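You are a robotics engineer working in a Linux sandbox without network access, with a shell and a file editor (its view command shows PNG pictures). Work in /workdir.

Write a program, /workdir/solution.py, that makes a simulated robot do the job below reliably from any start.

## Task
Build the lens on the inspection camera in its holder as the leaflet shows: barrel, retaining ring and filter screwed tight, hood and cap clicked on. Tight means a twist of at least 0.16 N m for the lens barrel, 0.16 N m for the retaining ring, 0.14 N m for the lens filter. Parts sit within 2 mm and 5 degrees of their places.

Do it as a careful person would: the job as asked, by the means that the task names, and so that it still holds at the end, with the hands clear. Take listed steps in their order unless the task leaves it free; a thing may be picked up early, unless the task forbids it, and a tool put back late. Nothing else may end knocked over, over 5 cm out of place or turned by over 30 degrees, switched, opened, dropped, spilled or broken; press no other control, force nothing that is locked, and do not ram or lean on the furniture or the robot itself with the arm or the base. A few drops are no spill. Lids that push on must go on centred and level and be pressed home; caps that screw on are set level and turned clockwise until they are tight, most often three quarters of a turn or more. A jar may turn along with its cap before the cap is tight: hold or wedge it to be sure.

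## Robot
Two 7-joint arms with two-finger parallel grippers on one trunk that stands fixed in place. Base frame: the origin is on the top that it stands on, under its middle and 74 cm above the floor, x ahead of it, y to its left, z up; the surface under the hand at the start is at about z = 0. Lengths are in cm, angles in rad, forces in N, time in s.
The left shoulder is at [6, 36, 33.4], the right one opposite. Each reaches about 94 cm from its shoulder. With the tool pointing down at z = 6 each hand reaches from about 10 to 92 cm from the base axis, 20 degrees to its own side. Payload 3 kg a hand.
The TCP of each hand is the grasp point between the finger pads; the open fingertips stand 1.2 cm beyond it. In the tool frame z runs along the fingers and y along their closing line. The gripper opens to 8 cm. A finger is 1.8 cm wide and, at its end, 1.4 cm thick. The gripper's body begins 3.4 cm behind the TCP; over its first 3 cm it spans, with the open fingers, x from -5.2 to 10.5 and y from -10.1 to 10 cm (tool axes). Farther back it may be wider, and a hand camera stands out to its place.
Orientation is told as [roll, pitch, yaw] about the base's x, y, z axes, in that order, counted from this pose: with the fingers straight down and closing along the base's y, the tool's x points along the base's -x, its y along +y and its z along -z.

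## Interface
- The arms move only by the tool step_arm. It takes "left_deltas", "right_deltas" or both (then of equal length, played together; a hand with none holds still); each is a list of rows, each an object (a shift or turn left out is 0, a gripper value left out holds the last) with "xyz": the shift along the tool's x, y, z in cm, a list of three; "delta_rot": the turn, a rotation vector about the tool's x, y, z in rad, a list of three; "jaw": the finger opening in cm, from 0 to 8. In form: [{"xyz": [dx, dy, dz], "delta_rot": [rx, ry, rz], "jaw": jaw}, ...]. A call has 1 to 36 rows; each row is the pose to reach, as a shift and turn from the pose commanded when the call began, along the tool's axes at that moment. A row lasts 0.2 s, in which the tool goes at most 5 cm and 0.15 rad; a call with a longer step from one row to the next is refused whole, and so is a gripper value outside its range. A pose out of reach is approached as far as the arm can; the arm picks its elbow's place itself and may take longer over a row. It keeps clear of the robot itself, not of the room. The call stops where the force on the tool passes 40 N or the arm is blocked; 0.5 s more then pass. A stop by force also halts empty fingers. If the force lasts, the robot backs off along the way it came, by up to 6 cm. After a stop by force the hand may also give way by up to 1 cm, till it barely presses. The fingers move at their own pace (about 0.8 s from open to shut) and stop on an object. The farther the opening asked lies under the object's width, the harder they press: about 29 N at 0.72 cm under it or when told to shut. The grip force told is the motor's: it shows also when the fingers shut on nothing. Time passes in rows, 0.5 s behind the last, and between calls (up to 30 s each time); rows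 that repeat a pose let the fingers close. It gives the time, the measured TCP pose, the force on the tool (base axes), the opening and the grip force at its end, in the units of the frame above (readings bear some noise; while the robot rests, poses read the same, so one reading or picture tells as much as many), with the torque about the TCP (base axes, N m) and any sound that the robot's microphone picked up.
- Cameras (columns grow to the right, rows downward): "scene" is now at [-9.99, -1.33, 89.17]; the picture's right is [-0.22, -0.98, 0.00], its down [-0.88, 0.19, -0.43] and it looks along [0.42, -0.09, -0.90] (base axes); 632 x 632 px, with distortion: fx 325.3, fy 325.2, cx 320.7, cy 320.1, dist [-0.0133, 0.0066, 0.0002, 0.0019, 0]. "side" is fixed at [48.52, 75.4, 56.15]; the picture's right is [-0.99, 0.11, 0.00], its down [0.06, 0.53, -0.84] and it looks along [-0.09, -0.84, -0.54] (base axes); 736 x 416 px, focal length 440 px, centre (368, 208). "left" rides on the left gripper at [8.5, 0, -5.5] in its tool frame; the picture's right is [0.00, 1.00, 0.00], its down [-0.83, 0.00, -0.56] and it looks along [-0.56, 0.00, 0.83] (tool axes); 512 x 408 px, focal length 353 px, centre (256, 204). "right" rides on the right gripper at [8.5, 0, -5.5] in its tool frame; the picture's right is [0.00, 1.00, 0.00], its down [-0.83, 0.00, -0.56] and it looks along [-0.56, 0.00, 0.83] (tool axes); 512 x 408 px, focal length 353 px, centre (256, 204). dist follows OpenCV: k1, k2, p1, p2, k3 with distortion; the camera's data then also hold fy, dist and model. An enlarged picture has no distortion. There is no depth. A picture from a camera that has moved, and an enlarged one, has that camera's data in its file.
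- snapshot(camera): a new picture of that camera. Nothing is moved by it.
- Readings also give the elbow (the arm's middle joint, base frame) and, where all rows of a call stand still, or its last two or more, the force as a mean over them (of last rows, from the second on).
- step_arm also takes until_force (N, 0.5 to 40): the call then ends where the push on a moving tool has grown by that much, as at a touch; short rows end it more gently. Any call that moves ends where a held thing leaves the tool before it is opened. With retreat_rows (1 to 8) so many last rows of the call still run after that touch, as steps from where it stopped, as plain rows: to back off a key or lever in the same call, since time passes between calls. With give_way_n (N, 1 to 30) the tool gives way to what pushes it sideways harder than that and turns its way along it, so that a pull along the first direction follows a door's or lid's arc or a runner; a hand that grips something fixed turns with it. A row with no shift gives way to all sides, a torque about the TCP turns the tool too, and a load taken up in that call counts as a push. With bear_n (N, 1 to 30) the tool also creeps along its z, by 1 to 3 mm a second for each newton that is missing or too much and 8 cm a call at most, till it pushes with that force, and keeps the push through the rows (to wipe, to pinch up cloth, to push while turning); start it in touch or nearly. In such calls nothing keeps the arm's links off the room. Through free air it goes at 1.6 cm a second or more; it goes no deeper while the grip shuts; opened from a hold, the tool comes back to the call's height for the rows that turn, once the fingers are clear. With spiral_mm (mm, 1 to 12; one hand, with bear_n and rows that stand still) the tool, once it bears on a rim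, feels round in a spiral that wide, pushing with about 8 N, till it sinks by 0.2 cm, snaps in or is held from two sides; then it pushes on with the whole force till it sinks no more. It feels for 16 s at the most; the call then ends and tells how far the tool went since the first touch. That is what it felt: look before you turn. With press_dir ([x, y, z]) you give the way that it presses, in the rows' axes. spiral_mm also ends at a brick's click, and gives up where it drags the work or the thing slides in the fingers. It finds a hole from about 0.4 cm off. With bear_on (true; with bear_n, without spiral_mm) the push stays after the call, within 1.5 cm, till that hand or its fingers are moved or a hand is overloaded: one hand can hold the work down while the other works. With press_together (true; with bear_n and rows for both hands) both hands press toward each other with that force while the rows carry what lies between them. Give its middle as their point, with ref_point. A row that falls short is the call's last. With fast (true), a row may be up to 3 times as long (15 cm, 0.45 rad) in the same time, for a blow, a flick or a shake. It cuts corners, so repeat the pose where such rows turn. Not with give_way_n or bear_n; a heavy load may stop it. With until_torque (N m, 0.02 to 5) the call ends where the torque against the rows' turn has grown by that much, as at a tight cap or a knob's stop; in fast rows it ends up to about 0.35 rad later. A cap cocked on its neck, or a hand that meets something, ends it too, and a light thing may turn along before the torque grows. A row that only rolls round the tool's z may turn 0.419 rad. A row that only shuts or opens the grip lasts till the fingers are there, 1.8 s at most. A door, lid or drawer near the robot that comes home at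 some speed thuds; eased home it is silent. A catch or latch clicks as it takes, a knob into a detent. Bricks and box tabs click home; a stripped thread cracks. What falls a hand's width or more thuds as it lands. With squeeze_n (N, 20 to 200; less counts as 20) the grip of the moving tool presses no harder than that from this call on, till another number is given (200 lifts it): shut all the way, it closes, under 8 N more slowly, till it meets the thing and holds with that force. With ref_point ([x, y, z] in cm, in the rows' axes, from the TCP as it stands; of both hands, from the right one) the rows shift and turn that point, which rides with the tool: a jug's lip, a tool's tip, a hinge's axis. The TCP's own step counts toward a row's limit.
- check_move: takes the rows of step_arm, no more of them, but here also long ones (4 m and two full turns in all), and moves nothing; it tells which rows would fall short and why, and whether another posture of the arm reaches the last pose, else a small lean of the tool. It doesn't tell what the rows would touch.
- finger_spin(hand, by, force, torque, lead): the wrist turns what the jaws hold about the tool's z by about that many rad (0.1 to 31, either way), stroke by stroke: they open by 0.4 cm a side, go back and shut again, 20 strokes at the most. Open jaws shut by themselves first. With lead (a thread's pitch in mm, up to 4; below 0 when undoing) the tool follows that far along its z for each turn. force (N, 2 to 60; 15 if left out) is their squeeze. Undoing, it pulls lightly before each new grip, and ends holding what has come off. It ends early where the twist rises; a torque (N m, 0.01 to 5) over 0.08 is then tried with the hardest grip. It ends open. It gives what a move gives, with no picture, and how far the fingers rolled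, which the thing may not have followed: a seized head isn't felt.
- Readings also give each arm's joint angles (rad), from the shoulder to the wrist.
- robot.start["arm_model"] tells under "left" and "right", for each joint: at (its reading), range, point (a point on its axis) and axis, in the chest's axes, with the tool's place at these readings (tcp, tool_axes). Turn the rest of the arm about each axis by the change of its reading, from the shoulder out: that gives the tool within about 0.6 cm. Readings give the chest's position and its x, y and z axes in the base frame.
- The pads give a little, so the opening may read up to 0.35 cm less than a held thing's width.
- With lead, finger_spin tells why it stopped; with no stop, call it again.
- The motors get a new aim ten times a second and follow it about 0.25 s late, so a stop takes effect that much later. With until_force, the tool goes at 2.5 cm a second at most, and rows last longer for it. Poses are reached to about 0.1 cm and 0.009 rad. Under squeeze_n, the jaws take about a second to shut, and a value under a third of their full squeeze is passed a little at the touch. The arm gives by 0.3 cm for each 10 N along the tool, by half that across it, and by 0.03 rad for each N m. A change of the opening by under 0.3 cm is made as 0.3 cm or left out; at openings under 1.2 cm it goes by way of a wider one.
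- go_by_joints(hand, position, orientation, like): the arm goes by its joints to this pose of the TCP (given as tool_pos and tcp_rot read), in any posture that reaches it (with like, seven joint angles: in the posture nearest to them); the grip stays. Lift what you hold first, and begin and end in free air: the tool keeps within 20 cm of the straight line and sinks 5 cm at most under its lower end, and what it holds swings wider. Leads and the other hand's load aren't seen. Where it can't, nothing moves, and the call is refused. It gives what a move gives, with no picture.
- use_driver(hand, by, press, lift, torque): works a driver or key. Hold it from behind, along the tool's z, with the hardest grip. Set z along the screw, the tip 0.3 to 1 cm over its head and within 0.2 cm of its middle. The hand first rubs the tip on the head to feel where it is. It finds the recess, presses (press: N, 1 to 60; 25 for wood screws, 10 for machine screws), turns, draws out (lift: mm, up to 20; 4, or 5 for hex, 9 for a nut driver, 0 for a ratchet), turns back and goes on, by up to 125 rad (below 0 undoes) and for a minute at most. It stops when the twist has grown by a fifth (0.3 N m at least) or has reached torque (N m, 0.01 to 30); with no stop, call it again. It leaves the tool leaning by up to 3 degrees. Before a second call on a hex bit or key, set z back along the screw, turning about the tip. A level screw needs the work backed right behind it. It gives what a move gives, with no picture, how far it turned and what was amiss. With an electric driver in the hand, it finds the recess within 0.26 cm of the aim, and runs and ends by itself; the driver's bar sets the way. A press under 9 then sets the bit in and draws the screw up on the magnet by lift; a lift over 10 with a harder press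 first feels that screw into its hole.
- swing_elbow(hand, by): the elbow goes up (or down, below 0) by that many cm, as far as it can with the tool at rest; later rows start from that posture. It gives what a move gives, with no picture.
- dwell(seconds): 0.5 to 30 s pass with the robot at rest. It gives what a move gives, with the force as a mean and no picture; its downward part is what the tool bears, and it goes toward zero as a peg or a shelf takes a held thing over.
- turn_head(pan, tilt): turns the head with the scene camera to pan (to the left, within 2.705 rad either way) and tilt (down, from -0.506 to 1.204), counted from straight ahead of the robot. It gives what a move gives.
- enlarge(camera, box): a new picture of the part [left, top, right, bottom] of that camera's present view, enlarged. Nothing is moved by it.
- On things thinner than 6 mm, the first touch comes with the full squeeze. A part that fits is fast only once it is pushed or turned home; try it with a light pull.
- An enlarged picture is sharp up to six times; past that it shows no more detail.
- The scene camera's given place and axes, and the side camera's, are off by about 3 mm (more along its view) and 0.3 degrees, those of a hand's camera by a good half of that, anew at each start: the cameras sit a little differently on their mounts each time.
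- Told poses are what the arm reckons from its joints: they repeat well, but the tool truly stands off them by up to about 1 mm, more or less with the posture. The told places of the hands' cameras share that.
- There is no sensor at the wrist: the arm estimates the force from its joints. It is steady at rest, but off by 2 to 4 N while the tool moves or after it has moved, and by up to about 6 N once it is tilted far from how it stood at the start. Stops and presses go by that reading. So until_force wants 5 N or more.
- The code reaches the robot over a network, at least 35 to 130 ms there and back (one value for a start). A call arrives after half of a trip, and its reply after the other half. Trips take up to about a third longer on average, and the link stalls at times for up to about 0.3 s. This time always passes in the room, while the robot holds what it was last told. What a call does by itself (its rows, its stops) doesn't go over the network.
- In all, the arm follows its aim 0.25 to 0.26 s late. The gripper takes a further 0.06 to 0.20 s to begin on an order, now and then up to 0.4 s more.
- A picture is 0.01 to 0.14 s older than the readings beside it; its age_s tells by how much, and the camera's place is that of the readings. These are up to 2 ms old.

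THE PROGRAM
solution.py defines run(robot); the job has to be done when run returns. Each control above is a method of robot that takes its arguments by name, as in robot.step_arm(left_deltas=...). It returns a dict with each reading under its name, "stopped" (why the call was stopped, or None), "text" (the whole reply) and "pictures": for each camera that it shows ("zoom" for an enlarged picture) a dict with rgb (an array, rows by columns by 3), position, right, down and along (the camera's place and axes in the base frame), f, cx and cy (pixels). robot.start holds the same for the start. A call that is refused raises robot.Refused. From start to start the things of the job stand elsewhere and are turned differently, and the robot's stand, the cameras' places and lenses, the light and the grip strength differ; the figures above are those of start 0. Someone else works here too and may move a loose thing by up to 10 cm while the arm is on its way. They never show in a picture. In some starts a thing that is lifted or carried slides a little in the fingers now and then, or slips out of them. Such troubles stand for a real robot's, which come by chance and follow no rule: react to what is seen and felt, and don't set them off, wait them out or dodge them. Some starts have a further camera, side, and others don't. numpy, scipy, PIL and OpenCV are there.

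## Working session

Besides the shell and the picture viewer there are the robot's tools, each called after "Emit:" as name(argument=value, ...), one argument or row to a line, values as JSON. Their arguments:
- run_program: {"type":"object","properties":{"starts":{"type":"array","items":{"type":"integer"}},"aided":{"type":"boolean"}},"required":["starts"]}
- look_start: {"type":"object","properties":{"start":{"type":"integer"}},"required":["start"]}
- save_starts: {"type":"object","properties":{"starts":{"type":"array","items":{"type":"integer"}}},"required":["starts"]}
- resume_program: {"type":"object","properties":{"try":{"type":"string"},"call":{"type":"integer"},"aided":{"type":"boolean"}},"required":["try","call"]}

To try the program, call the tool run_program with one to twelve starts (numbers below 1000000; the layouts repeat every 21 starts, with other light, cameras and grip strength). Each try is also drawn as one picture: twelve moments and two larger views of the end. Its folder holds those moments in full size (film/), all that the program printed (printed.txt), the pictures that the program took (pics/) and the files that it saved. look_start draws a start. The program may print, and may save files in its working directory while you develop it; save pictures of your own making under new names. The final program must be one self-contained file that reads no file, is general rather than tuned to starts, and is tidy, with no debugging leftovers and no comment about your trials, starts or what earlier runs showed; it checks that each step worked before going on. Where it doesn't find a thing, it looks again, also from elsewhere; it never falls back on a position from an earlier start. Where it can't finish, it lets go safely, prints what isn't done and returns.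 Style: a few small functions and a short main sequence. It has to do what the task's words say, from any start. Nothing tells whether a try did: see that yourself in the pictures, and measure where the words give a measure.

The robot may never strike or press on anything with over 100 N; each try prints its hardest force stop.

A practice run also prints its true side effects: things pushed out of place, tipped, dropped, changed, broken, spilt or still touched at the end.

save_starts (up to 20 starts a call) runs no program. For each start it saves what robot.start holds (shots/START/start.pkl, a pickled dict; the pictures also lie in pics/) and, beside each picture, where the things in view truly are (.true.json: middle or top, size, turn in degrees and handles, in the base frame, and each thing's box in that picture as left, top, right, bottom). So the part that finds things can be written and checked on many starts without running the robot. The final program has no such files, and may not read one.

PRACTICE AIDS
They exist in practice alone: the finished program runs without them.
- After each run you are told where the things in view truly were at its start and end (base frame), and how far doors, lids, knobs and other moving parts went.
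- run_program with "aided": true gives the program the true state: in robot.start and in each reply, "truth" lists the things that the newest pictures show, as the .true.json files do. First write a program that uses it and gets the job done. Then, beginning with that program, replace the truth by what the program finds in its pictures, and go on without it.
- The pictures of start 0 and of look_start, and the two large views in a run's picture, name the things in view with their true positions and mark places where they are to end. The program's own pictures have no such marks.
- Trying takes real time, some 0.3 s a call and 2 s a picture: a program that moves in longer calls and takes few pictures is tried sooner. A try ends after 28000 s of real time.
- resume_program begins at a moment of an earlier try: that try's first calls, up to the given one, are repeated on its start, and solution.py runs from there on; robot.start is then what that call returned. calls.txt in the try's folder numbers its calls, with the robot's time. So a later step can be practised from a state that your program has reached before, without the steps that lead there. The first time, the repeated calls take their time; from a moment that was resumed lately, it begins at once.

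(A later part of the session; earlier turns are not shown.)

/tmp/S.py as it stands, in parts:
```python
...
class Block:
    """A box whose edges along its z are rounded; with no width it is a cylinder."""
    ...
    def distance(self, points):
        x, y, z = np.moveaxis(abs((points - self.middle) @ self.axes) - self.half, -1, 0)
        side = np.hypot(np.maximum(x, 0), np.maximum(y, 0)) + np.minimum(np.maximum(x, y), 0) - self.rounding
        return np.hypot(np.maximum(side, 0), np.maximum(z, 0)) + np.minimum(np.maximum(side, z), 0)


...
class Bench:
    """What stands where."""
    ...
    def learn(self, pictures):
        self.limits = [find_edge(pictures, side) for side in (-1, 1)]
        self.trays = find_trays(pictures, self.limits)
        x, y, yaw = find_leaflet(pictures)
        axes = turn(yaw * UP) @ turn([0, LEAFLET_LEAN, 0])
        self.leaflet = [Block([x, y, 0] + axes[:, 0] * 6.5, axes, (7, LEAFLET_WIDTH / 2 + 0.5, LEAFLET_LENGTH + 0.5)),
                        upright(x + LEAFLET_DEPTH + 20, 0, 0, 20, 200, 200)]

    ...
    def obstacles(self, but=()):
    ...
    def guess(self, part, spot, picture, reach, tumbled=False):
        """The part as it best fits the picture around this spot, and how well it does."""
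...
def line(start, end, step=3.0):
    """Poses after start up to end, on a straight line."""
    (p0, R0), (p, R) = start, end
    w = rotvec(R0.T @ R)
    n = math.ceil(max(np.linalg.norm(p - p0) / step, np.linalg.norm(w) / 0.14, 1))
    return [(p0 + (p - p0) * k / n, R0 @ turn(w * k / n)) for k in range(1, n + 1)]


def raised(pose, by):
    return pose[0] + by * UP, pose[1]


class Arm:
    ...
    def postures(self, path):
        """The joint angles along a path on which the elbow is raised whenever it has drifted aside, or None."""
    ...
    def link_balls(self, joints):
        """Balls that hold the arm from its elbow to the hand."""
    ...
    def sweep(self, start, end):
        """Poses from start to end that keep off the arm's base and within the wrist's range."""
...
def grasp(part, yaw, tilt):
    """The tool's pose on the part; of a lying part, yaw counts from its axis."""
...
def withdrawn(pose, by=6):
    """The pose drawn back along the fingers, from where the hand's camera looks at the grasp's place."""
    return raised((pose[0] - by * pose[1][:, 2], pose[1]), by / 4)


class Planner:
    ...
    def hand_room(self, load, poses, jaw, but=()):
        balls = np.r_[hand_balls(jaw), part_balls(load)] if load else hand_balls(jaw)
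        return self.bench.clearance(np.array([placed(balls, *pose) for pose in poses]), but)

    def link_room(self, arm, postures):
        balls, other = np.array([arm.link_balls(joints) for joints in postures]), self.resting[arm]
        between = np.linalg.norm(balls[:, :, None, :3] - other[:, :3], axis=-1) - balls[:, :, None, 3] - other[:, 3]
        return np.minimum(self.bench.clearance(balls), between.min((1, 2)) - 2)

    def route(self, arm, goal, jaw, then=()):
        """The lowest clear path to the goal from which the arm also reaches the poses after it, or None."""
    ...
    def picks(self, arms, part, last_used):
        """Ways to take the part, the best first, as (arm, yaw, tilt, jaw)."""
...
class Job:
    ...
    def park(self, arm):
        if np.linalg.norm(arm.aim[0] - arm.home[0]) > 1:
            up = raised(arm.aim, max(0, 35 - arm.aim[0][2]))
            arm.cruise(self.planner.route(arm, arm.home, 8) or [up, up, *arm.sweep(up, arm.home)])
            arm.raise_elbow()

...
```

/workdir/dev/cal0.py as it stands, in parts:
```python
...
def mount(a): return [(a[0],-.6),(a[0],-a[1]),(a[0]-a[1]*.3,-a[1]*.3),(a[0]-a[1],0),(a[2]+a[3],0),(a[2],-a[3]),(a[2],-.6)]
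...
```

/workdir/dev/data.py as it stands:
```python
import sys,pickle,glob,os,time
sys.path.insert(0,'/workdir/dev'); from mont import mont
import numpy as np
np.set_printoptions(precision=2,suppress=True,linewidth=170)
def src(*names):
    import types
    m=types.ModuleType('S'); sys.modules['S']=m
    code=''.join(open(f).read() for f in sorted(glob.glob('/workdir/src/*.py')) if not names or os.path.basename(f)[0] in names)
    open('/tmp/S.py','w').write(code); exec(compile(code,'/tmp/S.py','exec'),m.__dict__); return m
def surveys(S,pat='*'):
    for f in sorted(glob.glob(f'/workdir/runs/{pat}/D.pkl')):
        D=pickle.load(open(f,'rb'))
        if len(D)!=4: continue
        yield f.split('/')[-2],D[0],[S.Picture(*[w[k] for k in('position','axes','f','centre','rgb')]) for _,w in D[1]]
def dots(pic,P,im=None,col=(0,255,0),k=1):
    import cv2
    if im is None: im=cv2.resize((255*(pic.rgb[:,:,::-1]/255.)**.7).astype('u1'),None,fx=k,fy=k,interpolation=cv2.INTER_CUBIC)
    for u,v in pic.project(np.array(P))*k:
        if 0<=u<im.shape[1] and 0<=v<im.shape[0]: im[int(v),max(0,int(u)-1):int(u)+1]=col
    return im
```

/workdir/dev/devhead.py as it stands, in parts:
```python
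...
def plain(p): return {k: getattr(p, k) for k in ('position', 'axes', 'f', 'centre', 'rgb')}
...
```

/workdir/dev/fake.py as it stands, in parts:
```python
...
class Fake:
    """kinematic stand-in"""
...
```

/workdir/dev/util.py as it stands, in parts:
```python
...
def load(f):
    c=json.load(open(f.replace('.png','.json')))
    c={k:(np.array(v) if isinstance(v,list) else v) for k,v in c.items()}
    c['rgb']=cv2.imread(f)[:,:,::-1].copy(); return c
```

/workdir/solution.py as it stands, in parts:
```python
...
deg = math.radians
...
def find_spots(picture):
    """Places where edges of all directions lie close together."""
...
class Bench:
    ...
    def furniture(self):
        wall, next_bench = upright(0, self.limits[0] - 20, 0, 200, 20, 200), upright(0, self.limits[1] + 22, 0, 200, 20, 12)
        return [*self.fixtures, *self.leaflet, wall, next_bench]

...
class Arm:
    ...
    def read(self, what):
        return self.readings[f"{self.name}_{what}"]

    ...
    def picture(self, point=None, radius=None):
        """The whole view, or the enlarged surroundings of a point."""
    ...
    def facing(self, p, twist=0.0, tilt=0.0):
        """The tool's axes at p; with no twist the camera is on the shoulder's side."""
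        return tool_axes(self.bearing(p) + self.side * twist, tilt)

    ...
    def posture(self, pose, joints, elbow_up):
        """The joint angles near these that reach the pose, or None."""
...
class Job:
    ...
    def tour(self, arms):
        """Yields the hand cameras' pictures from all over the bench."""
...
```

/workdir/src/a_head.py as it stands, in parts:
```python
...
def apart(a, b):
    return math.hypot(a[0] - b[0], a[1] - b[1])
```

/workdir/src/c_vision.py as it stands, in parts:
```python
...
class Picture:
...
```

```bash
cd /workdir && cat > dev/lay.py <<'EOF'
# cache of layouts (bench furniture + true parts)
from fake import *
def layouts(S,which=None):
    fn='/workdir/dev/lay.pkl'; L=pickle.load(open(fn,'rb')) if os.path.exists(fn) else {}
    for f in sorted(glob.glob('/workdir/runs/01[3-9]_*/D.pkl'))+['/workdir/runs/012_start13/D.pkl']:
        n=int(f.split('start')[1].split('/')[0])%21
        if n in L: continue
        T,W,Z,_=pickle.load(open(f,'rb')); b=S.Bench(); b.learn([S.Picture(**w) for _,w in W])
        m=max((b.guess(b.mount,s,S.Picture(**z),3) for _,s,z in Z),key=lambda q:q[1])[0]; P=[]
        for p in b.parts:
            t=T[p.name]; c=np.array(t['centre'])
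            if 'barrel' in p.name: g=max((b.guess(p,s,S.Picture(**z),4) for _,s,z in Z if S.apart(s,c)<5),key=lambda q:q[1])[0]; P.append((g.foot,g.axis))
            else: P.append((np.r_[c[:2],t['foot_top_z'][0]],S.UP))
        tb=lambda B:[(t.middle,t.axes,t.half,t.rounding) for t in B]
        L[n]=dict(mount=m.foot,parts=P,trays=tb(b.trays),leaflet=tb(b.leaflet),limits=b.limits); pickle.dump(L,open(fn,'wb'))
    for n in sorted(L):
        if which and n not in which: continue
        st=L[n]; r=Fake(n,S); job=S.Job(r); b=job.bench
        for p,(f_,a) in zip(b.parts,st['parts']): p.foot,p.axis=f_,a
        b.mount.foot,b.mount.axis=st['mount'],S.UP; b.trays=[S.Block(*t) for t in st['trays']]; b.leaflet=[S.Block(*t) for t in st['leaflet']]; b.limits=st['limits']
        for a in job.arms: job.park(a); a.mount=b.mount.top
        yield n,r,job
EOF
cat > dev/t13.py <<'EOF'
from lay import *
import collections
S=src(); S.log=lambda *a:None
def why(job,arm,goal,then):
    P=job.planner
    if P.hand_room(None,[goal],8)[0]<0: return 'hand'
    up,over=(S.raised(p,max(0,28-p[0][2])) for p in(arm.aim,goal))
    path=[arm.aim,*S.line(arm.aim,up),up,*arm.sweep(up,over),over,*S.line(over,goal)]
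    J=arm.postures(path+then)
    if J is None:
        k=next(k for k in range(1,len(path)+3) if arm.postures((path+then)[:k]) is None); return f'ik{k-len(path)}'
    room=P.link_room(arm,J)
    if room.min()<0:
        k=room.argmin(); balls=arm.link_balls(J[k]); d=np.array([o.distance(balls[:,:3])-balls[:,3] for o in job.bench.obstacles()]); i,j=np.unravel_index(d.argmin(),d.shape)
        return f'link o{i} b{j}' if d.min()<0 else 'other'
    return 'ok' if P.route(arm,goal,8,then) else 'route'
for n,r,job in layouts(S):
    b=job.bench
    for p in b.parts:
        W=job.planner.picks(job.arms,p,None)
        k=next((k for k,(arm,yaw,tilt,jaw) in enumerate(W[:20]) if job.planner.route(arm,S.withdrawn(S.grasp(p,yaw,tilt)),8,[S.raised(S.grasp(p,yaw,tilt),4),S.grasp(p,yaw,tilt)])),None)
        if k is None:
            C=collections.Counter((arm.name[0],round(np.degrees(tilt)),why(job,arm,S.withdrawn(S.grasp(p,yaw,tilt)),[S.raised(S.grasp(p,yaw,tilt),4),S.grasp(p,yaw,tilt)])) for arm,yaw,tilt,jaw in W[:150])
            print(n,p.name,p.middle,len(W),dict(C))
        p.foot=None
EOF
python3 dev/t13.py
```

```text
0 second lens cell [  9.9 -10.2   0.8] 188 {('r', 0, 'ik-6'): 30, ('l', 0, 'link o1 b5'): 32, ('r', 15, 'ok'): 8, ('r', 15, 'ik-2'): 2, ('r', 15, 'ik-3'): 4, ('r', 15, 'ik-4'): 4, ('r', 15, 'ik-5'): 4, ('l', 15, 'link o1 b4'): 8, ('l', 15, 'ok'): 6, ('l', 15, 'link o1 b5'): 14, ('r', 30, 'ok'): 9, ('r', 30, 'ik-5'): 2, ('l', 30, 'link o2 b9'): 2, ('l', 30, 'ok'): 15, ('l', 30, 'link o1 b4'): 2, ('r', 40, 'ok'): 2, ('l', 40, 'link o2 b9'): 3, ('l', 40, 'ok'): 3}
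0 iris ring [ 18.1 -42.    0.7] 20 {('l', 0, 'link o2 b5'): 6, ('r', 40, 'ik1'): 8, ('r', 40, 'ik-3'): 2, ('l', 30, 'other'): 2, ('l', 40, 'other'): 2}
0 scale ring [ 25.5 -50.3   1.4] 0 {}
1 short spacer [34.3 26.7  1.4] 430 {('l', 0, 'ik-3'): 60, ('r', 0, 'other'): 60, ('l', 15, 'ok'): 19, ('l', 15, 'ik-3'): 2, ('l', 15, 'ik-5'): 1, ('l', 15, 'ik-6'): 2, ('l', 15, 'ik-8'): 1, ('l', 15, 'ik-9'): 1, ('l', 15, 'ik-10'): 2, ('l', 15, 'ik-11'): 2}
1 lens barrel [  8.74 -21.82   2.25] 0 {}
1 iris ring [ 29.  -16.6   1.5] 424 {('r', 0, 'ik-2'): 62, ('l', 0, 'ok'): 60, ('r', 15, 'ok'): 15, ('r', 15, 'link o8 b1'): 4, ('r', 15, 'ik-3'): 2, ('r', 15, 'ik-5'): 2, ('r', 15, 'ik-6'): 1, ('r', 15, 'ik-8'): 1, ('r', 15, 'ik-9'): 2, ('r', 15, 'ik-10'): 1}
1 scale ring [ 26.  -40.4   0.6] 180 {('l', 0, 'other'): 60, ('r', 15, 'ik-4'): 6, ('r', 15, 'ik-5'): 12, ('r', 15, 'ik-6'): 8, ('r', 15, 'hand'): 2, ('r', 30, 'ok'): 11, ('r', 30, 'hand'): 9, ('r', 30, 'ik-2'): 2, ('r', 30, 'ik-4'): 2, ('r', 30, 'ik-6'): 2, ('l', 15, 'link o2 b5'): 10, ('l', 15, 'other'): 14, ('r', 40, 'hand'): 2, ('r', 40, 'ok'): 5, ('l', 30, 'other'): 1, ('l', 30, 'link o2 b5'): 1, ('l', 30, 'link o2 b9'): 2, ('l', 30, 'hand'): 1}
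1 retaining ring [ 29.1 -27.    1.8] 420 {('r', 0, 'ik-6'): 62, ('l', 0, 'other'): 60, ('r', 15, 'ok'): 12, ('r', 15, 'ik1'): 2, ('r', 15, 'ik-2'): 2, ('r', 15, 'ik-3'): 2, ('r', 15, 'ik-4'): 2, ('r', 15, 'ik-5'): 2, ('r', 15, 'ik-6'): 3, ('r', 15, 'ik-8'): 2, ('r', 30, 'ok'): 1}
1 dust cap [27.3  38.9   1.45] 172 {('r', 0, 'other'): 40, ('l', 15, 'ik-4'): 16, ('l', 30, 'ok'): 23, ('l', 40, 'ok'): 22, ('l', 15, 'ik-5'): 4, ('r', 15, 'other'): 14, ('r', 15, 'link o4 b5'): 8, ('r', 30, 'other'): 4, ('r', 30, 'link o4 b5'): 4, ('r', 30, 'link o4 b9'): 4, ('r', 30, 'hand'): 4, ('r', 40, 'other'): 3, ('r', 40, 'hand'): 3, ('l', 30, 'ik-2'): 1}
2 short spacer [18.  32.8  0.6] 0 {}
2 third lens cell [29.5 51.7  0.7] 186 {('l', 0, 'ik-4'): 17, ('l', 0, 'ik-5'): 38, ('l', 15, 'ok'): 28, ('l', 15, 'ik-3'): 2, ('l', 15, 'ik-4'): 2, ('l', 15, 'ik-5'): 4, ('l', 15, 'ik-6'): 2, ('l', 15, 'ik-8'): 4, ('l', 15, 'ik-9'): 4, ('l', 15, 'ik-2'): 2, ('l', 30, 'ok'): 22, ('l', 15, 'ik-10'): 2, ('l', 30, 'ik-4'): 2, ('l', 30, 'ik-6'): 2, ('l', 30, 'ik-8'): 2, ('l', 40, 'ok'): 15, ('l', 40, 'ik-6'): 1, ('l', 40, 'ik-8'): 1}
2 front lens cell [30.  31.6  1.6] 398 {('l', 0, 'ik-6'): 62, ('r', 0, 'other'): 62, ('l', 15, 'ik1'): 11, ('l', 15, 'ik-2'): 1, ('l', 15, 'ik-1'): 1, ('l', 15, 'ik-3'): 2, ('l', 15, 'ik-4'): 3, ('l', 15, 'ik-5'): 3, ('l', 15, 'ik-6'): 2, ('l', 15, 'ik-8'): 3}
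2 lens barrel [40.8  -7.22  3.05] 0 {}
5 rear lens cell [30.3 27.6  1.5] 412 {('l', 0, 'ik-6'): 60, ('r', 0, 'other'): 60, ('l', 15, 'ok'): 17, ('l', 15, 'ik-2'): 1, ('l', 15, 'ik-3'): 2, ('l', 15, 'ik-4'): 2, ('l', 15, 'ik-5'): 2, ('l', 15, 'ik-6'): 3, ('l', 15, 'ik-8'): 1, ('l', 15, 'ik-9'): 1, ('l', 30, 'ok'): 1}
5 iris ring [ 31.8 -20.8   1.5] 389 {('r', 0, 'ik-2'): 54, ('l', 0, 'other'): 53, ('r', 0, 'ik-3'): 2, ('r', 15, 'ok'): 17, ('r', 15, 'ik-9'): 2, ('r', 15, 'ik-10'): 2, ('r', 15, 'ik-4'): 2, ('r', 15, 'ik-11'): 1, ('r', 15, 'ik-5'): 1, ('r', 30, 'ok'): 6, ('r', 15, 'ik-12'): 1, ('l', 15, 'other'): 7, ('l', 15, 'ok'): 2}
5 retaining ring [11.1 12.7  1. ] 346 {('l', 0, 'ik-8'): 60, ('r', 0, 'link o1 b4'): 14, ('r', 0, 'link o8 b1'): 38, ('r', 0, 'link o1 b5'): 10, ('l', 15, 'ik1'): 5, ('l', 15, 'ik-1'): 1, ('l', 15, 'ik-2'): 2, ('l', 15, 'ik-3'): 2, ('l', 15, 'ik-4'): 3, ('l', 15, 'ik-5'): 3, ('l', 15, 'ik-6'): 3, ('l', 15, 'ik-8'): 1, ('l', 15, 'ik-9'): 1, ('r', 15, 'ok'): 4, ('r', 15, 'link o1 b4'): 3}
8 short spacer [9.6 2.1 0.6] 58 {('l', 0, 'route'): 14, ('r', 0, 'link o1 b5'): 14, ('l', 30, 'ok'): 2, ('r', 30, 'ok'): 2, ('l', 40, 'ok'): 12, ('r', 40, 'ok'): 14}
8 aperture stop [34.7  34.6   0.65] 334 {('l', 0, 'ik-4'): 62, ('r', 0, 'other'): 60, ('l', 15, 'ok'): 18, ('l', 15, 'ik-3'): 1, ('l', 15, 'ik-4'): 1, ('l', 15, 'ik-5'): 2, ('l', 15, 'ik-6'): 1, ('l', 15, 'ik-8'): 2, ('l', 15, 'ik-9'): 1, ('l', 15, 'ik-10'): 1, ('l', 15, 'ik-11'): 1}
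8 third lens cell [ 9.4 14.1  0.7] 282 {('r', 0, 'link o1 b4'): 60, ('l', 15, 'ik-3'): 8, ('l', 15, 'ik-4'): 8, ('l', 15, 'ik-5'): 8, ('l', 15, 'ik-6'): 8, ('r', 15, 'link o1 b4'): 15, ('r', 15, 'ok'): 10, ('l', 30, 'ok'): 6, ('l', 30, 'hand'): 4, ('r', 15, 'link o1 b5'): 10, ('l', 30, 'ik-4'): 1, ('l', 30, 'ik-6'): 1, ('r', 15, 'ik-2'): 1, ('l', 40, 'ok'): 4, ('l', 40, 'hand'): 2, ('r', 30, 'link o4 b9'): 3, ('r', 30, 'hand'): 1}
8 lens barrel [ 14.82 -47.48   2.25] 4 {('r', 46, 'ik1'): 2, ('r', 52, 'link o8 b9'): 2}
8 iris ring [ 31.3 -34.7   1.5] 308 {('r', 0, 'ik-5'): 60, ('r', 0, 'ik-6'): 2, ('l', 0, 'other'): 62, ('r', 15, 'ok'): 13, ('r', 15, 'ik-1'): 1, ('r', 15, 'ik-2'): 1, ('r', 15, 'ik-3'): 1, ('r', 15, 'ik-4'): 3, ('r', 15, 'ik-5'): 2, ('r', 15, 'ik-6'): 3, ('r', 15, 'ik-8'): 2}
8 scale ring [ 31.3 -52.7   1.4] 168 {('r', 0, 'ik-2'): 53, ('r', 15, 'ok'): 32, ('r', 15, 'ik-9'): 4, ('r', 30, 'ok'): 23, ('r', 15, 'ik-3'): 2, ('r', 15, 'ik-6'): 4, ('r', 15, 'ik-5'): 2, ('r', 30, 'link o8 b9'): 6, ('r', 30, 'ik-5'): 2, ('r', 15, 'ik-8'): 4, ('r', 40, 'link o8 b9'): 13, ('r', 40, 'ok'): 2, ('r', 15, 'ik-10'): 1, ('r', 50, 'link o8 b9'): 2}
8 lens filter [ 33.2 -43.6   1.5] 256 {('r', 0, 'ik-4'): 62, ('r', 15, 'ok'): 32, ('r', 15, 'ik-3'): 4, ('r', 15, 'ik-4'): 4, ('r', 15, 'ik-5'): 4, ('r', 15, 'ik-6'): 2, ('r', 15, 'ik-8'): 4, ('r', 15, 'ik-9'): 2, ('r', 15, 'ik-10'): 4, ('r', 15, 'ik-12'): 2, ('r', 30, 'ok'): 19, ('r', 30, 'ik-4'): 1, ('r', 30, 'ik-5'): 1, ('r', 30, 'ik-6'): 1, ('r', 30, 'ik-8'): 1, ('r', 40, 'ok'): 7}
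10 aperture stop [ 5.8  23.2   0.65] 2 {('l', 40, 'ik-3'): 2}
10 long spacer [29.6 18.2  1.7] 454 {('l', 0, 'ik-3'): 60, ('r', 0, 'ok'): 60, ('l', 15, 'ok'): 19, ('l', 15, 'ik-3'): 1, ('l', 15, 'ik-4'): 1, ('l', 15, 'ik-5'): 1, ('l', 15, 'ik-6'): 1, ('l', 15, 'ik-8'): 1, ('l', 15, 'ik-9'): 2, ('l', 15, 'ik-10'): 1, ('l', 15, 'ik-11'): 1, ('l', 15, 'ik-12'): 2}
10 lens barrel [ 20.7  -48.15   2.25] 0 {}
10 lens hood [ 16.2 -12.4   1.3] 400 {('r', 0, 'ik-6'): 60, ('l', 0, 'ok'): 60, ('r', 15, 'ok'): 9, ('r', 15, 'ik-2'): 1, ('r', 15, 'ik-3'): 2, ('r', 15, 'ik-4'): 2, ('r', 15, 'ik-5'): 2, ('r', 15, 'ik-6'): 3, ('r', 15, 'ik-9'): 1, ('r', 15, 'ik-10'): 1, ('l', 15, 'ok'): 8, ('r', 30, 'ok'): 1}
13 long spacer [32.4 41.5  1.7] 254 {('l', 0, 'ik-5'): 60, ('l', 15, 'ok'): 26, ('l', 15, 'ik-1'): 2, ('l', 15, 'ik-2'): 2, ('l', 15, 'ik-3'): 2, ('l', 15, 'ik-4'): 4, ('l', 15, 'ik-5'): 4, ('l', 15, 'ik-6'): 4, ('l', 15, 'ik-8'): 2, ('l', 15, 'ik-9'): 2, ('l', 30, 'ok'): 27, ('l', 30, 'ik-4'): 1, ('l', 30, 'ik-5'): 1, ('l', 30, 'ik-8'): 1, ('l', 30, 'ik-9'): 1, ('l', 40, 'ok'): 11}
13 lens filter [  8.4 -15.2   0.7] 244 {('l', 0, 'link o1 b4'): 58, ('r', 15, 'ik-4'): 12, ('r', 15, 'ik-5'): 10, ('r', 15, 'ik-6'): 8, ('l', 15, 'link o1 b4'): 16, ('l', 15, 'ok'): 5, ('r', 30, 'hand'): 7, ('r', 30, 'link o8 b1'): 5, ('r', 30, 'ik1'): 1, ('r', 30, 'ik-2'): 1, ('r', 30, 'ik-4'): 1, ('r', 30, 'ik-5'): 1, ('l', 15, 'link o1 b5'): 9, ('r', 40, 'ok'): 3, ('l', 15, 'ik-2'): 1, ('r', 40, 'hand'): 2, ('r', 40, 'link o8 b1'): 3, ('l', 30, 'link o2 b9'): 3, ('l', 30, 'hand'): 3, ('r', 30, 'ok'): 1}
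```

```bash
cd /workdir && cat > dev/e3.py <<'EOF'


def run(robot):
    job=Job(robot); b=job.bench
    for a in job.arms: job.park(a)
    T={t['name']:t for t in robot.start['truth']}
    Z=[];done=[]
    W=[(a.name,p) for a,p in job.tour()]
    b.learn([p for _,p in W])
    for a,pic in job.tour():
        for s in find_spots(pic):
            if min(f.distance(s) for f in b.furniture())>.5 and all(apart(s,d)>2 for d in done):
                done.append(s); Z.append((a.name,s,plain(a.picture(s,7.5))))
    pickle.dump((T,[(n,plain(p)) for n,p in W],Z,None),open('D.pkl','wb'))
EOF
cat src/*.py dev/devhead.py dev/e3.py > solution.py
cat > dev/t14.py <<'EOF'
from fake import *
S=src(); r=Fake(0,S); a=r.arms['left']; print(a.model['range'].T); print(a.model['point']); print(a.model['at'])
for tilt in (0,15,30,40,50):
  print('tilt',tilt)
  for z in (32,26,20,14,8,2):
    j=a.read('joint angles'); last=None
    for rr in np.arange(50,5,-0.5):
        p=a.shoulder*[1,1,0]+[rr,0,z]; j2=a.posture((p,a.facing(p,0,S.deg(tilt))),j,True)
        if j2 is None: break
        j=j2; last=rr
    print('  z',z,'rmin',last,j)
EOF
python3 dev/t14.py
```

```text
[[-2.86 -1.73 -2.86  0.1  -2.86 -0.58 -3.65]
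 [ 2.86  1.73  2.86  3.04  2.86  3.12  2.08]]
[[ 6.   36.    0.  ]
 [ 6.   36.    0.  ]
 [13.11 34.42 30.75]
 [20.75 31.96 28.86]
 [56.37 20.46 16.96]
 [56.37 20.46 16.96]
 [64.74 17.72  6.27]]
[ 0.22  0.23  0.09  1.86 -0.02  1.05  0.32]
tilt 0
  z 32 rmin 19.5 [-0.   -1.31  0.    3.01  0.    1.44 -0.  ]
  z 26 rmin 26.5 [-0.   -0.89  0.    3.01 -0.    1.02 -0.  ]
  z 20 rmin 29.5 [-0.   -0.59  0.    3.02 -0.    0.72 -0.  ]
  z 14 rmin 31.0 [-0.   -0.3   0.    3.01 -0.    0.44 -0.  ]
  z 8 rmin 30.5 [-0.   -0.03  0.    3.01 -0.    0.16  0.  ]
  z 2 rmin 28.0 [-0.    0.26  0.    3.01  0.   -0.13 -0.  ]
tilt 15
  z 32 rmin 10.0 [-0.   -1.5   0.    3.02 -0.    1.89 -0.  ]
  z 26 rmin 19.5 [-0.   -0.98  0.    3.01 -0.    1.38 -0.  ]
  z 20 rmin 23.5 [-0.   -0.65  0.    3.01 -0.    1.05 -0.  ]
  z 14 rmin 25.0 [-0.   -0.38  0.    3.01 -0.    0.77 -0.  ]
  z 8 rmin 25.0 [-0.   -0.1   0.    3.01 -0.    0.5  -0.  ]
  z 2 rmin 23.0 [-0.    0.18  0.    3.02 -0.    0.21  0.  ]
tilt 30
  z 32 rmin 5.5 [-0.   -1.43  0.    3.   -0.    2.1  -0.  ]
  z 26 rmin 13.5 [-0.   -0.99  0.    3.01 -0.    1.64 -0.  ]
  z 20 rmin 17.5 [-0.   -0.66  0.    3.01 -0.    1.32 -0.  ]
  z 14 rmin 19.0 [-0.   -0.39  0.    3.02 -0.    1.03 -0.  ]
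  z 8 rmin 19.0 [-0.   -0.11  0.    3.02 -0.    0.76 -0.  ]
  z 2 rmin 17.5 [-0.    0.18  0.    3.01 -0.    0.48  0.  ]
tilt 40
  z 32 rmin 5.5 [-0.   -1.24  0.    2.97 -0.    2.11 -0.  ]
  z 26 rmin 10.5 [-0.   -0.94  0.    3.01 -0.    1.77 -0.  ]
  z 20 rmin 14.0 [-0.   -0.62  0.    3.01 -0.    1.45 -0.  ]
  z 14 rmin 15.5 [-0.   -0.34  0.    3.01 -0.    1.17 -0.  ]
  z 8 rmin 15.0 [-0.   -0.07  0.    3.02 -0.    0.9  -0.  ]
  z 2 rmin 13.0 [-0.    0.22  0.    3.02 -0.    0.61  0.  ]
tilt 50
  z 32 rmin 5.5 [-0.   -1.05  0.    2.94 -0.    2.12 -0.  ]
  z 26 rmin 8.0 [-0.   -0.85  0.    3.01 -0.    1.86 -0.  ]
  z 20 rmin 11.0 [-0.   -0.55  0.    3.01 -0.    1.55 -0.  ]
  z 14 rmin 12.0 [-0.   -0.27  0.    3.01 -0.    1.28 -0.  ]
  z 8 rmin 11.0 [-0.   -0.01  0.    3.02 -0.    1.   -0.  ]
  z 2 rmin 8.5 [-0.    0.29  0.    3.02 -0.    0.7   0.  ]
```

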